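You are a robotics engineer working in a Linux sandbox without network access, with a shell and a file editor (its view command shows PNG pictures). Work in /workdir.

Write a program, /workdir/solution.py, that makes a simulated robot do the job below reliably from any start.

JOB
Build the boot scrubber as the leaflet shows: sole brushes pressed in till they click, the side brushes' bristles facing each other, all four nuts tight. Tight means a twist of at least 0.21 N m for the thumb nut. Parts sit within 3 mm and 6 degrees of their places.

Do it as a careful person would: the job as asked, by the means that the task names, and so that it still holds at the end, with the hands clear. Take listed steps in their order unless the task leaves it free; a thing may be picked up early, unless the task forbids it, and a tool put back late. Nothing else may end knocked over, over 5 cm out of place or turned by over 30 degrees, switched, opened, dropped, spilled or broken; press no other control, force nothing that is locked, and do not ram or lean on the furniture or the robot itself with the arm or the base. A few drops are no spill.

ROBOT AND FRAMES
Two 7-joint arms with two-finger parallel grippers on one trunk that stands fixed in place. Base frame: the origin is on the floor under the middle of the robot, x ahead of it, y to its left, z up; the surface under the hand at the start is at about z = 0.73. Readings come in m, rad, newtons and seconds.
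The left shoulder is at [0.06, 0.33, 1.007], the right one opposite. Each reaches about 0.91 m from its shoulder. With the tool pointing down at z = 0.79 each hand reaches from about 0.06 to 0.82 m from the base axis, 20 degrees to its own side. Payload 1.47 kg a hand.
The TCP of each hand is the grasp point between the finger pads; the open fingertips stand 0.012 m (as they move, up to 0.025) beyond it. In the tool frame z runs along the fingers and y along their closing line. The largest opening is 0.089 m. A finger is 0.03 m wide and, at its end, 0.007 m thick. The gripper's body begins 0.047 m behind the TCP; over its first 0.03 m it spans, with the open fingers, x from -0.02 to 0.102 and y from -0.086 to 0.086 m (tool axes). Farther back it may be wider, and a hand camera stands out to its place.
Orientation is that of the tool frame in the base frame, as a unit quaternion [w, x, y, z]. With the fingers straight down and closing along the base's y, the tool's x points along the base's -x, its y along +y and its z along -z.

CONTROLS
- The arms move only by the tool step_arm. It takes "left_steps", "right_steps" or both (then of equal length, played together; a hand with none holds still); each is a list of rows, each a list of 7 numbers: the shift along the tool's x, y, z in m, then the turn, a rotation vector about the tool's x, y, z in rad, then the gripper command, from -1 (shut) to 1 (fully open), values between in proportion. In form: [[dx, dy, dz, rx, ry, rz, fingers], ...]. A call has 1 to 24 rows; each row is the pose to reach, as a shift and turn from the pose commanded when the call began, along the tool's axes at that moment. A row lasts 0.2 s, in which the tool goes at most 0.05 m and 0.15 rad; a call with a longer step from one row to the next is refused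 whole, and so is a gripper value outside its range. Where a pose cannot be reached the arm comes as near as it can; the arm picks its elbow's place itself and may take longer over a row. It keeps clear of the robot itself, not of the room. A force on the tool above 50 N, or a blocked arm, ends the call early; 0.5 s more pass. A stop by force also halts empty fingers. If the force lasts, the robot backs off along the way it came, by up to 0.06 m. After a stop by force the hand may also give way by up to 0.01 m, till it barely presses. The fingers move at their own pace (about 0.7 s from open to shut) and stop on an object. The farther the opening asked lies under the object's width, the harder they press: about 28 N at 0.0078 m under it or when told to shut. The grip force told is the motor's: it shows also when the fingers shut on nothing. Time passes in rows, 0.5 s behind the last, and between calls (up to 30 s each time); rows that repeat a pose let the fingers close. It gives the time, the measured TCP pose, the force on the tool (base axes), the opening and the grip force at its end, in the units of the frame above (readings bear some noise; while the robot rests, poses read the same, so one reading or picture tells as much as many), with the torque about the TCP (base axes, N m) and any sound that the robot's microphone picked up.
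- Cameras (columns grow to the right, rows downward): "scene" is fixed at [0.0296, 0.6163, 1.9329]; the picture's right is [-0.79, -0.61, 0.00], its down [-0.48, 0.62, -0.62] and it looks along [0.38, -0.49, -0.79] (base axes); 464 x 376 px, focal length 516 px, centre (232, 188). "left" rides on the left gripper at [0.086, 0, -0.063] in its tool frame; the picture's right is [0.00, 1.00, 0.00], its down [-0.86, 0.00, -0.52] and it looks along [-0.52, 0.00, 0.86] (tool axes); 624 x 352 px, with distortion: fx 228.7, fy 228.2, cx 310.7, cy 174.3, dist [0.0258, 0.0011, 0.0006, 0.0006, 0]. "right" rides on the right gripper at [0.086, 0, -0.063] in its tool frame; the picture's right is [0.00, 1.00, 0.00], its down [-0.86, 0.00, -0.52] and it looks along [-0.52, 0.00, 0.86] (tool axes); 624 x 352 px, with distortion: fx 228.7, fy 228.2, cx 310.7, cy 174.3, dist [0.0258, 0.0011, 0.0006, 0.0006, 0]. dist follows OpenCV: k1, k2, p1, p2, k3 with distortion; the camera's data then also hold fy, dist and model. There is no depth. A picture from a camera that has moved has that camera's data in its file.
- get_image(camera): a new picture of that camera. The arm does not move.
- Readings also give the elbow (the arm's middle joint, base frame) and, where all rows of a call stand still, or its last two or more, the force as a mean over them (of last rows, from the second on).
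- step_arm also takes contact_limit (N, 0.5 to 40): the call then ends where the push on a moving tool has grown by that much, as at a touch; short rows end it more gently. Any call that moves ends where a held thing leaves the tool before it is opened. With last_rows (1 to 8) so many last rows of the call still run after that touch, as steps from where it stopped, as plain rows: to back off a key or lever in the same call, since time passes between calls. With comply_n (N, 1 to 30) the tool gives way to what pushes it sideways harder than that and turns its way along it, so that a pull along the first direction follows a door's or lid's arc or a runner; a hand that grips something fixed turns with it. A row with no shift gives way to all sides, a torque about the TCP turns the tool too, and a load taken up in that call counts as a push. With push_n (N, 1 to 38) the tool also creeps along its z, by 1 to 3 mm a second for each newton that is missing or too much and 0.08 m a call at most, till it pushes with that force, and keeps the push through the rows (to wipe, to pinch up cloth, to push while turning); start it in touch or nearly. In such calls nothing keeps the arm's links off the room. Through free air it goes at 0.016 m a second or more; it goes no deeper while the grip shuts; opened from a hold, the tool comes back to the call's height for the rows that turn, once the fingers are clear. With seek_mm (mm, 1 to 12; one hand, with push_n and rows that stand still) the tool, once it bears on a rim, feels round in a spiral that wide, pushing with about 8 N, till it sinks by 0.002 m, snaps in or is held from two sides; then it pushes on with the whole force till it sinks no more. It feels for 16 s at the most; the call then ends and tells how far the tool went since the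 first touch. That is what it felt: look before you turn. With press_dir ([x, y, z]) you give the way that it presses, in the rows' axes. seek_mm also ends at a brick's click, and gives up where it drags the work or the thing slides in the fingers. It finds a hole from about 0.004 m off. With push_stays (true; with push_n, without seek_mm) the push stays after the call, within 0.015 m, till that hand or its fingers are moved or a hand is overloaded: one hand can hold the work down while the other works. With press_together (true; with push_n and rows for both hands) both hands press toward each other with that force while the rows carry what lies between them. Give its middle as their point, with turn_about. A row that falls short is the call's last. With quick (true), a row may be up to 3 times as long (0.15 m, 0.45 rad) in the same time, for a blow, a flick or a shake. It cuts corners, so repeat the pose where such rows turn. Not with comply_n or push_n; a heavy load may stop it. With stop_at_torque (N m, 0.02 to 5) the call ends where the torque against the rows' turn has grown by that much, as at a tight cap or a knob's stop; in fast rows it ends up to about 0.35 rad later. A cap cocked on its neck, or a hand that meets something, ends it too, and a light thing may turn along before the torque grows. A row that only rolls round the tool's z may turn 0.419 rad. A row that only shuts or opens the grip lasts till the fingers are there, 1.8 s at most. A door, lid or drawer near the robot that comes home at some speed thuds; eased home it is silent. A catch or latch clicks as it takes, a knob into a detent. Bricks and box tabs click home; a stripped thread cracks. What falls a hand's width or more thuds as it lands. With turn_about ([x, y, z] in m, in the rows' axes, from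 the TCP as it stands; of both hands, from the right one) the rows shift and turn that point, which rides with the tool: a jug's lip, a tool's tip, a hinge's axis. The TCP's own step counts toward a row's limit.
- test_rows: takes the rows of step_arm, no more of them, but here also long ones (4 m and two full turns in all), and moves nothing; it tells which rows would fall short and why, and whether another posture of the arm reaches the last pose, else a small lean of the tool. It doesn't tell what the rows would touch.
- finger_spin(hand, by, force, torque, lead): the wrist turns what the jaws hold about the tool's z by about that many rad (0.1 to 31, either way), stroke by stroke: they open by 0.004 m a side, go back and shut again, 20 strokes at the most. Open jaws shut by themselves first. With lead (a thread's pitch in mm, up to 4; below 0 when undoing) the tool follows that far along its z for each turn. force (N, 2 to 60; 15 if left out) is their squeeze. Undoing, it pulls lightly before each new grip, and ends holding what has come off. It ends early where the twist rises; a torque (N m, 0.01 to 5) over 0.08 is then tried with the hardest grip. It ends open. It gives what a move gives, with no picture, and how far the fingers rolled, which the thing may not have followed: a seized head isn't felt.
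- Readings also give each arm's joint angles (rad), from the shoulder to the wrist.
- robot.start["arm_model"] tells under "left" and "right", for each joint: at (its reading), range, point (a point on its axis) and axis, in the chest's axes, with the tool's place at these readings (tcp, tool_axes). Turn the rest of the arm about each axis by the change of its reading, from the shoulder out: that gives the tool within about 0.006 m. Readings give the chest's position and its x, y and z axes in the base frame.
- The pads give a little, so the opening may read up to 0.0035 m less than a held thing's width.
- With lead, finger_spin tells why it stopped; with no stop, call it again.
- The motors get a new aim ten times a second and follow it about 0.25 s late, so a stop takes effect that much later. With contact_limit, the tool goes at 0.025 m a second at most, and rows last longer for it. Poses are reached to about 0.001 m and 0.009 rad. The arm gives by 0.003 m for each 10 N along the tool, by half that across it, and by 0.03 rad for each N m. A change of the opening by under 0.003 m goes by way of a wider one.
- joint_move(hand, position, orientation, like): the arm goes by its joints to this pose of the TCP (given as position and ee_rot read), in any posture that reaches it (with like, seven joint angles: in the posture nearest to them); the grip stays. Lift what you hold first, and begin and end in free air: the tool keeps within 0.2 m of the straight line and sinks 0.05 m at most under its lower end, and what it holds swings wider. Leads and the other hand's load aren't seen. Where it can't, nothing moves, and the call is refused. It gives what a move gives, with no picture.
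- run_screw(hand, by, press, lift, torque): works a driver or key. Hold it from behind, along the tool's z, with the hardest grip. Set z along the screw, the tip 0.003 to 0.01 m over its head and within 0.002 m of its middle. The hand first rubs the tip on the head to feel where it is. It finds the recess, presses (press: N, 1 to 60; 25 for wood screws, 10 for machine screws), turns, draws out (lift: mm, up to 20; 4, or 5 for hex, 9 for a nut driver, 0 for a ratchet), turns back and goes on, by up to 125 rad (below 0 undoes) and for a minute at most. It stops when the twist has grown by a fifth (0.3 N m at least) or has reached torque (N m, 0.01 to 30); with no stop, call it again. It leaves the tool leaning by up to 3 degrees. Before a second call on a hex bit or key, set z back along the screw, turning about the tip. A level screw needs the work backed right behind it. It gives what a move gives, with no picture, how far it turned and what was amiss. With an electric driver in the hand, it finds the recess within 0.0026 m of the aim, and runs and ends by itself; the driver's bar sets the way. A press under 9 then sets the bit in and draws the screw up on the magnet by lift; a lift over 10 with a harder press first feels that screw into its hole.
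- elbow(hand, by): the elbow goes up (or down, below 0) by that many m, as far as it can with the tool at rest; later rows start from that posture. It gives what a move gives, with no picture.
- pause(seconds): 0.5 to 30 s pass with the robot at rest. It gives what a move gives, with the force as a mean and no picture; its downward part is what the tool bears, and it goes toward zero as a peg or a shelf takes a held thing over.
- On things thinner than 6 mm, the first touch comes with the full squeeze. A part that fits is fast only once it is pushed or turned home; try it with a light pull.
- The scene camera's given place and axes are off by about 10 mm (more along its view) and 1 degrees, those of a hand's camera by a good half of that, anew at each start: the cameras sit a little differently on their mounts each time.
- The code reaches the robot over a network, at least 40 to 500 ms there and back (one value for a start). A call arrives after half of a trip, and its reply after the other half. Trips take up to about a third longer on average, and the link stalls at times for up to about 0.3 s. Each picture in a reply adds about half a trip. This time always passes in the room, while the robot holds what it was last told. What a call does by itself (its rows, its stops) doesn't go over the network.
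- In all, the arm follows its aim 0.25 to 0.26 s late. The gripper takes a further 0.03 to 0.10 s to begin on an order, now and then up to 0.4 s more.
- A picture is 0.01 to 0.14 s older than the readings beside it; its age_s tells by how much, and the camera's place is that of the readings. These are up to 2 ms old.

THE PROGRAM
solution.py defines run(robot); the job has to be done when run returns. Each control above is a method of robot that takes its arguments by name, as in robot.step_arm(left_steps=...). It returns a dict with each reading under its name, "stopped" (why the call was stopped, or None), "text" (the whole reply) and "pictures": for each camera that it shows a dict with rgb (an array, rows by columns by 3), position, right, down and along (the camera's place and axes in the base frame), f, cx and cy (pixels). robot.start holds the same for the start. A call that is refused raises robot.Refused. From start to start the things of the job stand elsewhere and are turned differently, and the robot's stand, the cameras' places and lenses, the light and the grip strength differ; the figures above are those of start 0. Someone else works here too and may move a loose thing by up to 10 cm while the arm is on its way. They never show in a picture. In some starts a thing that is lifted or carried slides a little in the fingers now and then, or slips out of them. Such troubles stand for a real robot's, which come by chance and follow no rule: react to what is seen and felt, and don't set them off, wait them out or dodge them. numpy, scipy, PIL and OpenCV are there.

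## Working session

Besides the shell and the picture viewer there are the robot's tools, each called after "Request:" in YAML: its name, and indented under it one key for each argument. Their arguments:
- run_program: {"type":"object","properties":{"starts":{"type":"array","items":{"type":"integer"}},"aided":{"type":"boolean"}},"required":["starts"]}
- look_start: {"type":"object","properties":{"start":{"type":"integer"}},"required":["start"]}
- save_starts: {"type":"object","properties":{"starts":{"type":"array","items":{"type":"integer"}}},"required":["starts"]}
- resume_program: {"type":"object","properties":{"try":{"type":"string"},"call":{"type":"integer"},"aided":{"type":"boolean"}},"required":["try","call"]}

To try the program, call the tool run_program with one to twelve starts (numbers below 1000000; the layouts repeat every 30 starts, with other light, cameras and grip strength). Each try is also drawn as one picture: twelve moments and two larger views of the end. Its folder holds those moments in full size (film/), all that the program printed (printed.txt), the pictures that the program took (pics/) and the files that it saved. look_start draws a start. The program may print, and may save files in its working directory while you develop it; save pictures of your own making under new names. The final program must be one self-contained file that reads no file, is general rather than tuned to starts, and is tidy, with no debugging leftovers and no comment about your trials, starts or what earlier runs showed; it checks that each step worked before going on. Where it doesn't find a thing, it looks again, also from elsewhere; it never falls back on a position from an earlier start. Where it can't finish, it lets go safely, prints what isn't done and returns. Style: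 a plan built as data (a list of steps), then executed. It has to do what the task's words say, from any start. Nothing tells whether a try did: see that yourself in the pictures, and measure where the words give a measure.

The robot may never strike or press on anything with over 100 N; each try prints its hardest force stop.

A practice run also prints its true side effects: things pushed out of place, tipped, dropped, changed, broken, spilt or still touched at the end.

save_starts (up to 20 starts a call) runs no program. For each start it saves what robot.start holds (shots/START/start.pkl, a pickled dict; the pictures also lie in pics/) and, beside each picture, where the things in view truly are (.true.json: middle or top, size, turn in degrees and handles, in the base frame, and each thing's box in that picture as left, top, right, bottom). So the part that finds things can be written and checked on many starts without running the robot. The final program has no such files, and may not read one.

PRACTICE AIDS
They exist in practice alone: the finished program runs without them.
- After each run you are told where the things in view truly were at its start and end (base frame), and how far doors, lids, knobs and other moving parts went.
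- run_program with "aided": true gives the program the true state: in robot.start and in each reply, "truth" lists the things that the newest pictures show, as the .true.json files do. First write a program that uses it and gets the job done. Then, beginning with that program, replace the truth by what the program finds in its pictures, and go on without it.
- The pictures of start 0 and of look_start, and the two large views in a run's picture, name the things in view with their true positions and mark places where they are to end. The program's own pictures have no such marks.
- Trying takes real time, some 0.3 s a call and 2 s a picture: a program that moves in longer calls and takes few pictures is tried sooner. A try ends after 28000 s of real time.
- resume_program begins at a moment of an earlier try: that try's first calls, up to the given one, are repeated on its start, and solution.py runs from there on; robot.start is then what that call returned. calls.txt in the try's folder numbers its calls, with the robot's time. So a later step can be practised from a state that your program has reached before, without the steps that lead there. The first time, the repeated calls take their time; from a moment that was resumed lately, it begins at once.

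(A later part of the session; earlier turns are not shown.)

```bash
cd /workdir; ls; ls src; wc -l src/*.py; cat src/s1_geometry.py
```

```text
ba0.py
build.py
cal0.pkl
cal0.py
cl.py
col0.py
core.py
dump.py
fake.py
geo.py
ins.py
lib0.py
lib1.py
mk_hand.py
mont.py
off.py
pic.py
pics
pv.py
rep.py
runs
shots
show.py
slips.py
solution.py
src
stalls.py
start0
t1.py
t_cal.py
t_cover.py
t_grip.py
t_hand.py
t_leaf.py
t_leaf2.py
t_leaf3.py
t_parts.py
t_plan.py
t_reg.py
t_route.py
truth.py
v
dev_collect.py
dev_nospin.py
dev_onespin.py
dev_rec.py
dev_short.py
s1_geometry.py
s2_vision.py
s3_arm.py
s4_parts.py
s5_plan.py
s6_work.py
   26 src/dev_collect.py
    4 src/dev_nospin.py
    7 src/dev_onespin.py
   64 src/dev_rec.py
    1 src/dev_short.py
  374 src/s1_geometry.py
  247 src/s2_vision.py
  165 src/s3_arm.py
  207 src/s4_parts.py
  260 src/s5_plan.py
  396 src/s6_work.py
 1751 total
"""Builds the boot scrubber in the order of its leaflet.

Both hand cameras are first calibrated on the scrubber's base. The loose parts are then found by
their colours and fitted with edge models. PLAN lists the fifteen fittings; for each one a part,
an arm and a grasp are chosen, and every step is checked by sight or by feel before the next.
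"""
import contextlib
import functools
import itertools
from dataclasses import dataclass

import cv2
import numpy as np
from scipy import ndimage
from scipy.spatial.transform import Rotation


class Setback(Exception):
    """Something did not go as planned; the table is looked over again and the step retried."""


class Refusal(Setback):
    """The robot refused a call, and nothing has moved."""


# ------------------------------------------------------------------------------------ poses

X, Y, Z = np.eye(3)


def turn(vector):
    return cv2.Rodrigues(np.asarray(vector, float))[0]


def turn_of(matrix):
    return Rotation.from_matrix(matrix[:3, :3]).as_rotvec()


def pose(position=(0, 0, 0), rotation=np.eye(3)):
    frame = np.eye(4)
    frame[:3, :3], frame[:3, 3] = rotation, position
    return frame


def spin(vector):
    return pose(rotation=turn(vector))


def inverse(frame):
    return pose(-frame[:3, :3].T @ frame[:3, 3], frame[:3, :3].T)


def carry(frame, points):
    return np.asarray(points) @ frame[:3, :3].T + frame[:3, 3]


def shifted(frame, shift):
    return pose(shift) @ frame


def twisted(frame, twist, centre):
    """The frame turned about a point by twist[3:] and shifted by twist[:3]."""
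    return pose(centre + twist[:3]) @ spin(twist[3:]) @ pose(-centre) @ frame


def between(first, second, share):
    step = inverse(first) @ second
    return first @ pose(share * step[:3, 3], turn(share * turn_of(step)))


def downward(yaw, pitch=0.0):
    """Tool orientation with the fingers down; a positive pitch lifts the camera."""
    return turn(yaw * Z) @ turn(pitch * Y) @ np.diag([-1.0, 1.0, -1.0])


def length(vectors):
    return np.linalg.norm(vectors, axis=-1)


def unit(vectors):
    return vectors / np.maximum(length(vectors), 1e-12)[..., None]


def angle(first, second):
    return float(np.arccos(np.clip(first @ second, -1, 1)))


def ramp(values, low, high):
    return np.clip((values - low) / (high - low), 0, 1)


# ----------------------------------------------------------------------------------- solids

class Solids:
    """A bundle of boxes and cylinders, for clearances and for lines of sight."""

    def __init__(self, frames=(), halves=(), rounds=()):
        self.frames = np.reshape(frames, (-1, 4, 4))
        self.halves = np.reshape(halves, (-1, 3))
        self.rounds = np.array(rounds, bool)

    def __add__(self, other):
        return Solids(np.r_[self.frames, other.frames], np.r_[self.halves, other.halves],
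                      np.r_[self.rounds, other.rounds])

    def at(self, frame):
        return Solids(frame @ self.frames, self.halves, self.rounds)

    def grown(self, margin):
        return Solids(self.frames, self.halves + margin, self.rounds)

    def _local(self, points):
        return (points[None] - self.frames[:, None, :3, 3]) @ self.frames[:, :3, :3]

    def _distances(self, points):
        local = self._local(points)
        over = np.abs(local) - self.halves[:, None]
        radial = np.hypot(local[self.rounds, :, 0], local[self.rounds, :, 1])
        over[self.rounds, :, 0] = radial - self.halves[self.rounds, :1]
        over[self.rounds, :, 1] = -1
        return length(np.maximum(over, 0)) + np.minimum(over.max(2), 0)

    def near(self, point, radius):
        keep = self._distances(np.array([point]))[:, 0] < radius
        return Solids(self.frames[keep], self.halves[keep], self.rounds[keep])

    def distance(self, points):
        """Signed distance of each point from the nearest solid."""
        return self._distances(points).min(0, initial=1.0)

    def hide(self, eye, points):
        """Which points cannot be seen from the eye."""
        origin = self._local(eye[None])
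        ray = self._local(points) - origin + 1e-12
        first, second = (self.halves[:, None] - origin) / ray, (-self.halves[:, None] - origin) / ray
        enter, leave = np.minimum(first, second).max(2), np.maximum(first, second).min(2)
        origin, ray = origin[self.rounds, :, :2], ray[self.rounds, :, :2]
        nearest = np.clip(-(origin * ray).sum(2) / (ray * ray).sum(2), enter[self.rounds], leave[self.rounds])
        hit = (enter < leave) & (enter > 0) & (enter < 1)
        hit[self.rounds] &= length(origin + np.minimum(nearest, 1)[..., None] * ray) < self.halves[self.rounds, :1]
        return hit.any(0)

    def skin(self, spacing):
        """Points that cover the surfaces."""
        clouds = []
        for frame, half, is_round in zip(self.frames, self.halves, self.rounds):
            axes = [np.linspace(-1, 1, 1 + int(np.ceil(2 * h / spacing))) for h in half]
            cloud = np.stack(np.meshgrid(*axes), -1).reshape(-1, 3)
            cloud = cloud[np.abs(cloud).max(1) == 1]
            if is_round:
                cloud[:, :2] = unit(cloud[:, :2]) * np.abs(cloud[:, :2]).max(1)[:, None]
            clouds.append(carry(frame, cloud * half))
        return np.concatenate(clouds)


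def box(xs, ys, zs):
    spans = np.array([xs, ys, zs], float)
    return Solids(pose(spans.mean(1)), np.ptp(spans, axis=1) / 2, [False])


def cylinder(radius, zs, x=0.0, y=0.0):
    return Solids(pose([x, y, np.mean(zs)]), [radius, radius, np.ptp(zs) / 2], [True])


def beam(first, second, across, width, thickness):
    """A box from one point to another, `width` wide in the direction `across`."""
    first, second = np.array(first, float), np.array(second, float)
    along = unit(second - first)
    across = unit(across - along * (across @ along))
    frame = pose((first + second) / 2, np.c_[across, np.cross(along, across), along])
    return Solids(frame, [width / 2, thickness / 2, length(second - first) / 2], [False])


def bundle(solids):
    return sum(solids, Solids())


def clearance(solids, points):
    return solids.distance(points).min()


def span(half, middle=0.0):
    return middle - half, middle + half


# ------------------------------------------------------------------------------ edge models

# Weights of red, green and blue whose sum is higher inside an outline than outside it;
# a 1 at the end asks for the hue alone, whatever the shade.
BRIGHT, DARK, GREEN = (0.5, 0, 0.5, 0), (-0.3, -0.4, -0.3, 0), (0, 1, -1, 0)
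WOOD, WOOD_HUE = (1, 0, -1, 0), (1, 0, -1, 1)
RED, RED_HUE, BRASS_HUE = (1, 0, 0, 0), (1, -1, 0, 1), (-1, 1, 0, 1)


def rectangle(xs, ys):
    (left, right), (low, high) = sorted(xs), sorted(ys)
    return np.array([[left, low], [right, low], [right, high], [left, high]])


def circle(radius, x=0.0, y=0.0):
    sides = 24 if radius > 0.006 else 16
    angles = np.arange(sides) * 2 * np.pi / sides
    return np.c_[np.cos(angles), np.sin(angles)] * radius / np.cos(np.pi / sides) + [x, y]


def edge(first, second, out, faces, colour, weight, crease=False):
    """Rows of: point, tangent, outward direction, both face normals, colour, weight, crease."""
    count = max(1, round(length(second - first) / 0.004))
    rest = np.r_[unit(second - first), unit(out), faces[0], faces[1], colour, weight, crease]
    return [np.r_[first + (second - first) * (k + 0.5) / count, rest] for k in range(count)]


def sides_of(corners, z):
    corners = np.c_[corners, np.full(len(corners), z)]
    return [(a, b, np.cross(unit(b - a), Z)) for a, b in zip(corners, np.roll(corners, -1, 0))]


def face(corners, z, facing, colour, weight=1.0):
    """The outline of a flat patch that faces up (1) or down (-1)."""
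    return [row for a, b, out in sides_of(corners, z)
            for row in edge(a, b, out, (facing * Z, 0 * Z), colour, weight)]


def prism(corners, zs, colour, weight=1.0, crease=False):
    """A prism's edges, which count on its silhouette, or as creases between a lit and a shaded face."""
    sides, rise, rows = sides_of(corners, zs[0]), (zs[1] - zs[0]) * Z, []
    for (a, b, out), (_, _, beyond) in zip(sides, sides[1:] + sides[:1]):
        rows += edge(a, b, out - Z, (out, -Z), colour, weight, crease)
        rows += edge(a + rise, b + rise, out + Z, (out, Z), colour, weight, crease)
        rows += edge(b, b + rise, out + beyond, (out, beyond), colour, weight, crease)
    return rows


def turned(rows, frame):
    rows = np.array(rows)
    vectors = rows[:, 3:15].reshape(-1, 4, 3) @ frame[:3, :3].T
    return list(np.c_[carry(frame, rows[:, :3]), vectors.reshape(-1, 12), rows[:, 15:]])


# ------------------------------------------------------------------------------ the gripper

OPEN = 0.0889
CAMERA_TILT = np.arcsin(0.5175)
CAMERA = pose([0.086, 0, -0.0632], turn(-CAMERA_TILT * Y) @ turn(np.pi / 2 * Z))
HAND = bundle([
    box(span(0.028), span(0.053), (-0.078, -0.047)), box(span(0.037), span(0.054), (-0.16, -0.078)),
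    box((-0.058, -0.03), span(0.015), (-0.125, -0.077)), cylinder(0.05, (-0.29, -0.16)),
    beam([0.083, 0, -0.069], [0.101, 0, -0.094], Y, 0.03, 0.026),
    beam([0.09, 0, -0.089], [0.037, 0, -0.121], Y, 0.016, 0.012)])
HAND_SKIN = HAND.skin(0.014)


def fingertip(gap):
    """How far the fingertips stand beyond the TCP; they swing on a link."""
    return np.sqrt(0.055 ** 2 - (gap / 2 - 0.0081) ** 2) - 0.030


def fingers(gap):
    half, tip = gap / 2, fingertip(gap)
    knee = [0, np.interp(half, [0, 0.018, 0.0445], [0.047, 0.063, 0.080]),
            np.interp(half, [0, 0.018, 0.0445], [-0.041, -0.048, -0.060])]
    finger = bundle([
        box(span(0.016), (half, half + 0.007), (tip - 0.009, tip)),
        box(span(0.016), (half, half + 0.0135), (tip - 0.042, tip - 0.008)),
        beam([0, half + 0.008, tip - 0.042], [0, 0.02 + 0.35 * (half - 0.008), -0.05], X, 0.028, 0.013),
        beam([0, half + 0.009, tip - 0.048], knee, X, 0.014, 0.014),
        beam(knee, [0, 0.05, -0.085], X, 0.014, 0.016)])
    return finger + finger.at(spin(np.pi * Z))


@functools.cache
def finger_skin_of(millimetres):
    return fingers(millimetres / 1000).skin(0.0065)


def finger_skin(gap):
    return finger_skin_of(round(1000 * gap))


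# ------------------------------------------------------------------------------ the station
# Its frame lies on the floor under the middle of the scrubber's base.

TABLE = 0.730
BOARD = TABLE + 0.012
PLATE = BOARD + 0.010
STUD_TOP = PLATE + 0.099
BOARD_SPAN = (-0.215, 0.145), span(0.44)
PLATE_SPAN = span(0.135), span(0.12)
POCKETS = (-0.062, 0.0, 0.062)
SLOTS = (-0.12, 0.12)
STUDS = [(x, y) for y in (0.092, -0.092) for x in (0.065, -0.065)]


def bracket(x, y, inner, wall, reach):
    """The three walls of a U that opens toward the middle of the base."""
    end, outer = y + np.sign(y) * wall, inner + wall
    return [((x - outer, x + outer), (y, end))] + [
        ((x + side * inner, x + side * outer), (y - np.sign(y) * reach, y)) for side in (-1, 1)]


POCKET_WALLS = [w for x in POCKETS for y in span(0.0605) for w in bracket(x, y, 0.0185, 0.003, 0.030)]
SLOT_WALLS = [w for x in SLOTS for y in span(0.0705) for w in bracket(x, y, 0.0035, 0.004, 0.020)]
POCKET_TOP, SLOT_TOP = PLATE + 0.0075, PLATE + 0.0195
BASE_EDGES = np.array(
    [row for w in POCKET_WALLS for row in face(rectangle(*w), POCKET_TOP, 1, BRIGHT)]
    + [row for w in SLOT_WALLS for row in face(rectangle(*w), SLOT_TOP, 1, BRIGHT)]
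    + prism(rectangle(*PLATE_SPAN), (BOARD, PLATE), GREEN, 0.3))
STUD_SOLIDS = bundle(cylinder(0.004, (PLATE, STUD_TOP), x, y) for x, y in STUDS)
FLOORS = bundle([box((-0.25, 0.6), (-0.62, 0.8), (TABLE - 0.04, TABLE)),
                 box(*BOARD_SPAN, (TABLE, BOARD)), box(*PLATE_SPAN, (BOARD, PLATE))])
FITTINGS = bundle(
    [box(*w, (PLATE, POCKET_TOP)) for w in POCKET_WALLS] + [box(*w, (PLATE, SLOT_TOP)) for w in SLOT_WALLS]
    + [box(BOARD_SPAN[0], span(0.006, y), (BOARD, BOARD + 0.014)) for y in span(0.434)]
    + [box(span(0.011, x), span(0.017, y), (BOARD, BOARD + 0.014))
       for x in (-0.105, -0.035) for y in span(0.062, -0.30)]
    + [cylinder(0.004, (BOARD, BOARD + 0.014), -0.17, y) for y in (0.205, 0.265, 0.325, 0.385)])
WALLS = bundle([box((-0.8, 0.8), (-0.9, -0.605), (TABLE, 1.8)), box(span(0.35), (-0.62, -0.55), (0.995, 1.065)),
                box((0.56, 0.8), span(0.9), (TABLE, 1.8))])
LEAFLET_WIDTH, LEAFLET_LEAN = 0.424, 0.48
LEAFLET = box((-0.008, 0.16), span(LEAFLET_WIDTH / 2 + 0.008), (0, 0.31))
TRUNK = bundle([box((-0.2, 0.16), span(0.45), (0.6, 0.75))]
               + [cylinder(0.115, (0.75, 1.08), 0.06, y) for y in span(0.33)])


# -------------------------------------------------------------------------------- the parts
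# A part's frame lies in the middle of its underside, x along it and z up, as it is fitted.

@dataclass(eq=False)
class Kind:
    name: str
    count: int
    solids: Solids
    edges: list
    middle: tuple
    width: float
    is_round: bool = False
    close_edges: list = None  # for the close view of the part between the fingers

    def __post_init__(self):
        self.close_edges = np.array(self.close_edges or self.edges)
        self.edges, self.middle = np.array(self.edges), np.array(self.middle)
        self.skin = self.solids.skin(0.006)


def both_ends(corners, height, colour, weight=1.0):
    return face(corners, height, 1, colour, weight) + face(corners, 0, -1, colour, weight)


SOLE = Kind('sole brush', 3,
            box(span(0.06), span(0.018), (0, 0.018)) + box(span(0.057), span(0.016), (0.018, 0.04)),
            prism(rectangle(span(0.06), span(0.018)), (0.0024, 0.0185), WOOD_HUE)
            + prism(rectangle(span(0.0604), span(0.0185)), (0.0024, 0.0185), WOOD, 0.5, crease=True)
            + prism(rectangle(span(0.0555), span(0.0137)), (0.018, 0.038), DARK, 0.2),
            (0, 0, 0.02), 0.036, close_edges=prism(rectangle(span(0.06), span(0.018)), (0.0004, 0.0176), WOOD_HUE))
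BAR = Kind('mud bar', 2, box(span(0.07), span(0.003), (0, 0.048)),
           face(rectangle(span(0.0697), span(0.0023)), 0.047, 1, BRIGHT),
           (0, 0, 0.024), 0.006, close_edges=face(rectangle(span(0.07), span(0.003)), 0.046, 1, BRIGHT))
SLEEVE = Kind('sleeve', 4, cylinder(0.01, (0, 0.045)),
              both_ends(circle(0.0098), 0.045, BRIGHT) + both_ends(circle(0.0041), 0.045, DARK),
              (0, 0, 0.0225), 0.02, True)
SIDE = Kind('side brush', 2,
            box(span(0.095), span(0.013), (0, 0.04)) + box(span(0.086), (0.013, 0.038), (0.003, 0.037)),
            prism(rectangle(span(0.095), span(0.0132)), (0.0007, 0.04), WOOD)
            + prism(rectangle(span(0.0952), span(0.0134)), (0, 0.04), WOOD, 0.5, crease=True)
            + [row for x in span(0.065) for row in both_ends(circle(0.0045, x), 0.04, DARK, 2)]
            + prism(rectangle(span(0.087), (0.013, 0.038)), (0.005, 0.035), DARK, 0.2),
            (0, 0.0125, 0.02), 0.051)
NUT = Kind('thumb nut', 4, cylinder(0.0075, (0, 0.005)) + cylinder(0.015, (0.005, 0.016)),
           prism(circle(0.0146), (0.0062, 0.0148), RED_HUE)
           + prism(circle(0.0146), (0.0062, 0.0148), RED, 0.5, crease=True)
           + face(circle(0.0071), 0.016, 1, BRASS_HUE) + both_ends(circle(0.0038), 0.016, DARK)
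           + prism(circle(0.0075), (0, 0.005), BRASS_HUE, 0.5),
           (0, 0, 0.008), 0.029, True)
KINDS = (SOLE, BAR, SLEEVE, SIDE, NUT)
```

```bash
cd /workdir; cat src/s2_vision.py src/s3_arm.py
```

```text
# ----------------------------------------------------------------------------------- vision

BOARD_BLUE = np.array([88, 108, 136], np.float32)
ZOOM = 4


def finer(grid):
    return cv2.resize(grid.astype(np.float32), None, fx=ZOOM, fy=ZOOM)


class View:
    """A picture from a hand's camera, with what the robot itself hides in it."""

    def __init__(self, arm, picture, robot_solids):
        self.arm, self.raw, self.blockers = arm, np.asarray(picture['rgb'], np.float32), robot_solids
        axes = Rotation.from_matrix(np.c_[picture['right'], picture['down'], picture['along']]).as_matrix()
        self.stated = pose(picture['position'], axes) @ inverse(CAMERA)
        self.offset = arm.pose[:3, 3] - self.stated[:3, 3]
        self.focal = np.array([picture['f'], picture['fy']])
        self.centre = np.array([picture['cx'], picture['cy']]) - 0.5
        self.lens = picture['dist']

    @property
    def tool(self):
        return shifted(self.stated, self.arm.bias)

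    @property
    def camera(self):
        return self.tool @ self.arm.mount

    def project(self, points):
        """Pixels of the points, and whether each lies within the picture."""
        local = carry(inverse(self.camera), points)
        x, y = np.moveaxis(local[..., :2] / np.maximum(local[..., 2:], 1e-3), -1, 0)
        k1, k2, p1, p2, _ = self.lens
        square = x * x + y * y
        radial = 1 + square * (k1 + k2 * square)
        bent = np.stack([x * radial + 2 * p1 * x * y + p2 * (square + 2 * x * x),
                         y * radial + 2 * p2 * x * y + p1 * (square + 2 * y * y)], -1)
        pixels = np.clip(bent * self.focal + self.centre, -1e4, 1e4)
        inside = (local[..., 2] > 0.015) & ((pixels > 2) & (pixels < np.array(self.raw.shape[1::-1]) - 3)).all(-1)
        return pixels, inside

    def colours(self, pixels):
        return cv2.remap(self.raw, pixels.astype(np.float32), None, cv2.INTER_LINEAR,
                         borderMode=cv2.BORDER_REPLICATE) * self.arm.gain

    def from_above(self, grid):
        """The picture laid on a grid of points, made finer by ZOOM, and how much each cell counts."""
        pixels, seen = self.project(grid)
        eye = self.camera[:3, 3]
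        seen[seen] = ~self.blockers.grown(0.003).hide(eye, grid[seen])
        weight = cv2.erode((seen * ramp(length(grid - eye), 0.6, 0.4)).astype(np.float32), np.ones((3, 3)))
        return self.colours(finer(pixels)), finer(weight)

    def match(self, edges, frame, reach, own=Solids(), others=Solids()):
        """Seeks the model's visible edges in the picture, `reach` metres to either side.

        Returns the edge points, the pixels that each moves across its edge per metre, the offsets
        found in pixels (nan where there is no edge) and the weights.
        """
        eye = self.camera[:3, 3]
        points = carry(frame, edges[:, :3])
        tangent, out, first, second = np.moveaxis(edges[:, 3:15].reshape(-1, 4, 3) @ frame[:3, :3].T, 1, 0)
        sight = unit(eye - points)
        front, back = (first * sight).sum(1), (second * sight).sum(1)
        pixels, inside = self.project(points)
        crease, lighter = edges[:, 20] > 0, first[:, 2] - second[:, 2]
        shows = np.where(crease, (np.minimum(front, back) > 0.2) & (np.abs(lighter) > 0.6),
                         np.where(second.any(1), front * back < 0, front > 0.2))
        index = np.flatnonzero(inside & shows)
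        outside = points[index] + 0.0015 * out[index] + 0.002 * sight[index]
        out = np.where(crease[:, None], (second - first) * lighter[:, None], out)
        index = index[~(self.blockers.grown(0.0015) + others + own.at(frame).grown(-0.0005)).hide(eye, outside)]
        if not len(index):
            return np.zeros((0, 3)), np.zeros((0, 3)), np.zeros(0), np.zeros(0)
        points, pixels = points[index], pixels[index]
        rates = np.stack([self.project(points + 1e-4 * axis)[0] - pixels for axis in np.eye(3)], -1) / 1e-4
        along = np.einsum('nij,nj->ni', rates, tangent[index])
        normal = unit(along[:, ::-1] * [1, -1])
        normal *= np.sign(np.einsum('ni,nij,nj->n', normal, rates, out[index]))[:, None]
        rates = np.einsum('ni,nij->nj', normal, rates)

        spread = np.clip(reach * length(rates), 1.5, 14)
        steps = np.arange(-np.ceil(spread.max()) - 3, np.ceil(spread.max()) + 3.1, 0.5)
        colours = self.colours(pixels[:, None] + steps[None, :, None] * normal[:, None])
        profile = (colours * edges[index, None, 15:18]).sum(2) * (350 / (colours.sum(2) + 60)) ** edges[index, 18:19]
        drop = -5 * ndimage.gaussian_filter1d(profile, 1.4, axis=1, order=1)
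        peaks = (drop > np.roll(drop, 1, 1)) & (drop >= np.roll(drop, -1, 1)) & (np.abs(steps) <= spread[:, None])
        merit = np.where(peaks, drop * np.exp(-0.7 * (steps / spread[:, None]) ** 2), 0)
        rows, best = np.arange(len(index)), np.clip(merit.argmax(1), 1, len(steps) - 2)
        before, top, after = (drop[rows, best + k] for k in (-1, 0, 1))
        offsets = steps[best] + 0.25 * (before - after) / np.minimum(before - 2 * top + after, -1e-6)
        offsets[(merit[rows, best] <= 0) | (top < 11)] = np.nan
        weights = edges[index, 19] * np.minimum(length(along) / 500, 1)
        return points, rates, offsets, weights


def twist_rates(points, rates, centre):
    return np.c_[rates, np.cross(points - centre, rates)]


def robust_step(jacobian, offsets, weights, scale, stiffness, pull):
    """A least-squares step that ignores outliers and is drawn toward `pull` by `stiffness`."""
    found = ~np.isnan(offsets)
    jacobian, offsets, weights = jacobian[found], offsets[found], weights[found]
    step = np.zeros(len(pull))
    for _ in range(4):
        trust = weights / (1 + ((offsets - jacobian @ step) / scale) ** 2)
        weighted = jacobian.T * trust
        step = np.linalg.solve(weighted @ jacobian + stiffness, weighted @ offsets + stiffness @ pull)
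    return step


def stiffness_of(spreads, axes=np.eye(3)):
    """How firmly a pose is known: three shifts and three turns along the given axes."""
    both = np.kron(np.eye(2), axes)
    return both @ np.diag(np.array(spreads, float) ** -2) @ both.T


def agreement(offsets, weights):
    """The share of the expected edges that the pictures show, and how many were expected."""
    close = np.nan_to_num(np.exp(-0.5 * (offsets / 0.8) ** 2))
    return float(close @ weights / (weights.sum() + 2)), float(weights.sum())


def fit(views, edges, frame, centre, stiffness, reaches, own=Solids(), others=Solids()):
    """Moves a model onto its edges in the pictures. Returns its pose, agreement and evidence."""
    start = frame

    def matches(reach):
        return [np.concatenate(column) for column in zip(*(v.match(edges, frame, reach, own, others) for v in views))]

    for reach in reaches:
        points, rates, offsets, weights = matches(reach)
        middle = carry(frame, centre)
        pull = np.r_[carry(start, centre) - middle, turn_of(start[:3, :3] @ frame[:3, :3].T)]
        step = robust_step(twist_rates(points, rates, middle), offsets, weights, max(0.5, 350 * reach), stiffness, pull)
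        frame = twisted(frame, step, middle)
    return (frame, *agreement(*matches(0.002)[2:]))


def level_grid(frame, xs, ys, z, pitch):
    x, y = np.meshgrid(*(np.mean(ends) + pitch * np.arange(-count, count + 1) for ends in (xs, ys)
                         for count in [round(np.ptp(ends) / pitch / 2)]), indexing='ij')
    return carry(frame, np.stack([x, y, np.full(x.shape, z)], -1))


def channels(rgb):
    return (*np.moveaxis(rgb, -1, 0), rgb.sum(-1) + 30)


def is_green(rgb):
    red, green, blue, total = channels(rgb)
    return ramp((green - red) / total, 0.05, 0.09) * ramp((green - blue) / total, 0.0, 0.04)


def white_balance(views):
    """The gains that give the work board its usual blue."""
    pixels = np.concatenate([view.raw.reshape(-1, 3) for view in views])
    red, green, blue = pixels.T
    board = (blue > 1.12 * green) & (blue > 1.3 * red) & (blue > 50)
    return BOARD_BLUE / np.median(pixels[board], 0) if board.sum() > 2000 else np.ones(3, np.float32)


def consensus(views, grid, test):
    """For each cell of the finer grid, the share of the pictures in which it passes a colour test."""
    votes, count = 0, 0
    for view in views:
        rgb, weight = view.from_above(grid)
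        if weight.any():
            votes, count = votes + test(rgb) * weight, count + weight
    return votes / np.maximum(count, 0.5) + np.zeros_like(finer(grid)[..., 0])


def stencil(solids, yaw, reach, pitch):
    """A filter that averages over the footprint of some solids."""
    points = level_grid(spin(-yaw * Z), span(reach), span(reach), 0, pitch)
    inside = ramp(solids.distance(points.reshape(-1, 3)), pitch / 2, -pitch / 2).reshape(points.shape[:2])
    return (inside / inside.sum()).astype(np.float32)


def best_match(picture, grid, filters):
    """For each cell the best score among filters for several yaws, and that yaw's frames."""
    scores = np.stack([cv2.filter2D(picture, -1, kernel, borderType=cv2.BORDER_CONSTANT) for kernel in filters.values()])
    cells, yaws = finer(grid), np.array(list(filters))[scores.argmax(0)]
    return scores.max(0), lambda index: pose(cells[index], turn(yaws[index] * Z))


def peak(score):
    return np.unravel_index(score.argmax(), score.shape)


def find_plate(views):
    """The station's frame, roughly, from the base's green plate; None if that is not in view."""
    pitch, plate = 0.004, box(*PLATE_SPAN, span(1))
    grid = level_grid(np.eye(4), (0.1, 1.0), span(0.6), PLATE, ZOOM * pitch)
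    score, frame = best_match(consensus(views, grid, lambda rgb: is_green(rgb) - 0.4), grid,
                              {yaw: stencil(plate, yaw, 0.19, pitch) for yaw in np.linspace(-0.4, 0.4, 21)})
    return shifted(frame(peak(score)), -PLATE * Z) if score.max() > 0.2 else None


def find_brackets(view, station):
    """The station's frame shifted and turned so that the base's bright brackets match one picture."""
    pitch, walls = 0.001, bundle(box(*wall, span(1)) for wall in POCKET_WALLS)
    grid = level_grid(np.eye(4), span(0.12), span(0.104), POCKET_TOP, ZOOM * pitch)
    rgb, weight = view.from_above(carry(station, grid))
    white = rgb.min(2)
    score, frame = best_match(np.clip(white - cv2.GaussianBlur(white, (0, 0), 4), -40, 40) * weight, grid,
                              {yaw: stencil(walls, yaw, 0.09, pitch) for yaw in np.linspace(-0.06, 0.06, 7)})
    score[length(finer(grid)[..., :2]) > 0.03] = -np.inf
    return station @ shifted(frame(peak(score)), -POCKET_TOP * Z)


def adjust(arm, views, guesses, station, reach, scale, firmness):
    """One joint step for the station's frame and the camera's mount. Returns the new frame."""
    blocks = []
    for view, guess in zip(views, guesses):
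        points, rates, offsets, weights = view.match(BASE_EDGES, guess, reach, others=STUD_SOLIDS.at(guess))
        offsets = offsets + (rates * (points - carry(station @ inverse(guess), points))).sum(1)
        own_axes = np.kron(np.eye(2), view.camera[:3, :3])
        blocks.append((np.c_[twist_rates(points, rates, station[:3, 3]),
                             -twist_rates(points, rates, view.camera[:3, 3]) @ own_axes], offsets, weights))
    stiffness = firmness * np.diag(np.array([1, 1, 1e-6, 1e-6, 1e-6, 1] + [0.005] * 3 + [0.007] * 3) ** -2.0)
    drift = inverse(arm.mount) @ CAMERA
    step = robust_step(*map(np.concatenate, zip(*blocks)), scale, stiffness,
                       np.r_[np.zeros(6), drift[:3, 3], turn_of(drift)])
    arm.mount = arm.mount @ pose(step[6:9], turn(step[9:]))
    return twisted(station, step[:6], station[:3, 3])


def calibrate(arm, close_views, other_views, station):
    """Fits the camera's mount and the station's frame together. Returns the frame."""
    arm.gain = white_balance(close_views)
    arm.mount, arm.bias = CAMERA.copy(), np.mean([view.offset for view in close_views + other_views], 0)
    guesses = [find_brackets(view, station) for view in close_views]
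    station = pose(np.median([guess[:3, 3] for guess in guesses], 0),
                   turn(np.median([turn_of(guess) for guess in guesses], 0)))
    station = adjust(arm, close_views, guesses, station, 0.003, 5, 100)
    for reach in (0.003, 0.002):
        station = adjust(arm, close_views, [station] * len(close_views), station, reach, 1.5, 100)
    views = close_views + other_views
    for reach in (0.003, 0.003, 0.002, 0.0015, 0.001):
        station = adjust(arm, views, [station] * len(views), station, reach, 400 * reach, 3)
    return station


# --------------------------------------------------------------------------------- the arms

class Chain:
    """The kinematics of one arm, kept in the posture with the elbow straight up."""

    FREE = [0, 1, 3, 4, 5, 6]

    def __init__(self, model, chest):
        self.home, self.limits = np.array(model['at']), np.array(model['range'])
        self.points, self.axes = carry(chest, model['point']), unit(np.array(model['axis']) @ chest[:3, :3].T)
        self.tool = chest @ pose(model['tcp'], Rotation.from_matrix(np.transpose(model['tool_axes'])).as_matrix())
        self.shoulder = self.points[0]

    def forward(self, angles):
        """The tool's pose, and a point on each joint's axis with its direction."""
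        rotation, shift, points, axes = np.eye(3), np.zeros(3), [], []
        for point, axis, change in zip(self.points, self.axes, angles - self.home):
            points.append(rotation @ point + shift)
            axes.append(rotation @ axis)
            rotation = rotation @ turn(axis * change)
            shift = points[-1] - rotation @ point
        return pose(shift, rotation) @ self.tool, np.array(points), np.array(axes)

    def forearm(self, angles):
        """Points along the lower half of the forearm."""
        _, joints, _ = self.forward(angles)
        return np.linspace(joints[3], joints[5], 9)[4:]

    def wrist(self, target):
        flange = carry(target, -0.247 * Z)
        outward = flange - self.shoulder
        return flange - 0.076 * unit(outward - target[:3, 2] * (outward @ target[:3, 2]))

    def stretch(self, target):
        return length(self.wrist(target) - self.shoulder)

    def solve(self, target, margin=0.04):
        """Joint angles for a pose of the tool, or None if it is out of comfortable reach."""
        if not 0.13 < self.stretch(target) < 0.642:
            return None
        outward = self.wrist(target) - self.shoulder
        angles = np.array([np.arctan2(outward[1], outward[0]) * self.axes[0, 2], 0.2, 0, 1.9, 0, 1.0, 0])
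        for _ in range(40):
            frame, points, axes = self.forward(angles)
            error = np.r_[target[:3, 3] - frame[:3, 3], 0.3 * turn_of(target[:3, :3] @ frame[:3, :3].T)]
            if length(error) < 2e-4:
                angles[6] = (angles[6] + np.pi) % (2 * np.pi) - np.pi
                room = np.minimum(angles - self.limits[:, 0], self.limits[:, 1] - angles)
                return angles if room.min() > margin and angles[3] > 0.6 and angles[5] > 0.15 else None
            jacobian = np.r_[np.cross(axes, frame[:3, 3] - points).T, 0.3 * axes.T][:, self.FREE]
            step = jacobian.T @ np.linalg.solve(jacobian @ jacobian.T + 1e-4 * np.eye(6), error)
            angles[self.FREE] += step * min(1, 0.5 / np.abs(step[:5]).max())
        return None


class Arm:
    """One arm with its gripper and camera. `aim` is the commanded pose, `pose` the measured one."""

    def __init__(self, robot, name):
        start = robot.start
        self.robot, self.name, self.side = robot, name, 1 if name == 'left' else -1
        self.chain = Chain(start['arm_model'][name], pose(start['chest position'], np.transpose(start['chest axes'])))
        self.mount, self.bias, self.gain = CAMERA.copy(), np.zeros(3), np.ones(3, np.float32)
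        self.opening, self.held, self.heard_click = OPEN, None, False
        self.read(start)
        self.aim = self.pose.copy()

    def read(self, reply):
        w, x, y, z = reply[self.name + '_ee_rot']
        self.pose = pose(reply[self.name + '_position'], Rotation.from_quat([x, y, z, w]).as_matrix())
        self.force = np.array(reply[self.name + '_contact_force'])
        self.torque = np.array(reply[self.name + '_ft_torque'])
        self.angles = np.array(reply[self.name + '_joint angles'])
        self.gap = reply[self.name + '_finger_gap']

    def call(self, control, **arguments):
        """Runs a control and returns why it was stopped, or ''."""
        try:
            reply = getattr(self.robot, control)(**arguments)
        except self.robot.Refused as refusal:
            raise Refusal(f'{control} was refused: {refusal}')
        self.read(reply)
        self.heard_click |= any(word in line for line in reply['text'].splitlines() if line.startswith('heard')
                                for word in ('snap', 'click'))
        stopped = reply['stopped'] or ''
        if 'left the tool' in stopped:
            self.aim = self.pose.copy()
            raise Setback(f'the part slipped from the {self.name} hand')
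        return stopped

    def rows(self, targets, **options):
        steps = [inverse(self.aim) @ target for target in targets]
        grip = float(np.clip(2 * self.opening / OPEN - 1, -1, 1))
        rows = [[*step[:3, 3].tolist(), *turn_of(step).tolist(), grip] for step in steps]
        return self.call('step_arm', **{self.name + '_steps': rows}, **options)

    def line(self, target, step=0.03, settle=0, touch=None):
        """Moves straight to a pose. With `touch` it stops at that force; tells whether it arrived."""
        start, move = self.aim, inverse(self.aim) @ target
        count = int(np.ceil(max(min(length(move[:3, 3]) / step, 24 - settle), length(turn_of(move)) / 0.12, 1)))
        targets = [between(start, target, (k + 1) / count) for k in range(count)] + [target] * settle
        stopped = self.rows(targets, **({'contact_limit': touch} if touch else {}))
        if not stopped:
            self.aim = target
        elif "on the row's line" in stopped:
            way = target[:3, 3] - start[:3, 3]
            share = (self.pose[:3, 3] - start[:3, 3]) @ way / max(way @ way, 1e-12)
            self.aim = between(start, target, np.clip(share, 0, 1))
        else:
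            self.aim = self.pose.copy()
            if not touch:
                raise Setback(f'the {self.name} arm was stopped: {stopped}')
        return not stopped

    def swing(self, target, angles):
        """Goes to a pose by the joints. Tells whether the robot found a way there."""
        x, y, z, w = Rotation.from_matrix(target[:3, :3]).as_quat().tolist()
        try:
            stopped = self.call('joint_move', hand=self.name, position=target[:3, 3].tolist(),
                                orientation=[w, x, y, z], like=angles.tolist())
        except Refusal:
            return False
        self.aim = self.pose.copy() if stopped else target
        if stopped:
            raise Setback(f'the {self.name} arm was stopped: {stopped}')
        return True

    def grip(self, opening):
        self.opening = min(opening, OPEN)
        if self.rows([self.aim]):
            self.aim = self.pose.copy()

    def exact(self, target):
        """The aim that brings the tool to a nearby pose, given how it lags behind its present aim."""
        lag = np.r_[self.aim[:3, 3] - self.pose[:3, 3], turn_of(self.aim[:3, :3] @ self.pose[:3, :3].T)]
        return twisted(target, np.clip(lag, -0.003, 0.003), target[:3, 3])

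    def press(self, force, seek=None):
        """Pushes straight down; with `seek` it first feels round for a hole that many mm away."""
        self.rows([self.aim] * 3, push_n=force, press_dir=(-self.aim[2, :3]).tolist(),
                  **({'seek_mm': seek} if seek else {}))
        self.aim = self.pose.copy()

    def holds(self, kind):
        return -0.0045 < self.gap - kind.width < 0.002

    def tool_for(self, goal, height):
        """The tool's pose that holds the part at some height over a goal."""
        return shifted(goal, height * Z) @ inverse(self.held.pose)

    def solids(self):
        """The hand and the arm's links, where they stand now."""
        _, joints, _ = self.chain.forward(self.angles)
        links = [beam(a, b, unit(np.cross(b - a, Z + 0.01)), 0.11, 0.11) for a, b in (joints[[0, 3]], joints[[3, 5]])]
        return (fingers(self.gap) + HAND).at(self.pose) + bundle(links)

    def load(self):
        return self.held.solids.at(self.pose) if self.held else Solids()

    def outline(self):
        """Points on the hand and on what it holds, in the tool's frame."""
        points = [HAND_SKIN, finger_skin(self.gap)[::3]]
        return np.concatenate(points + ([carry(self.held.pose, self.held.kind.skin[::2])] if self.held else []))
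```

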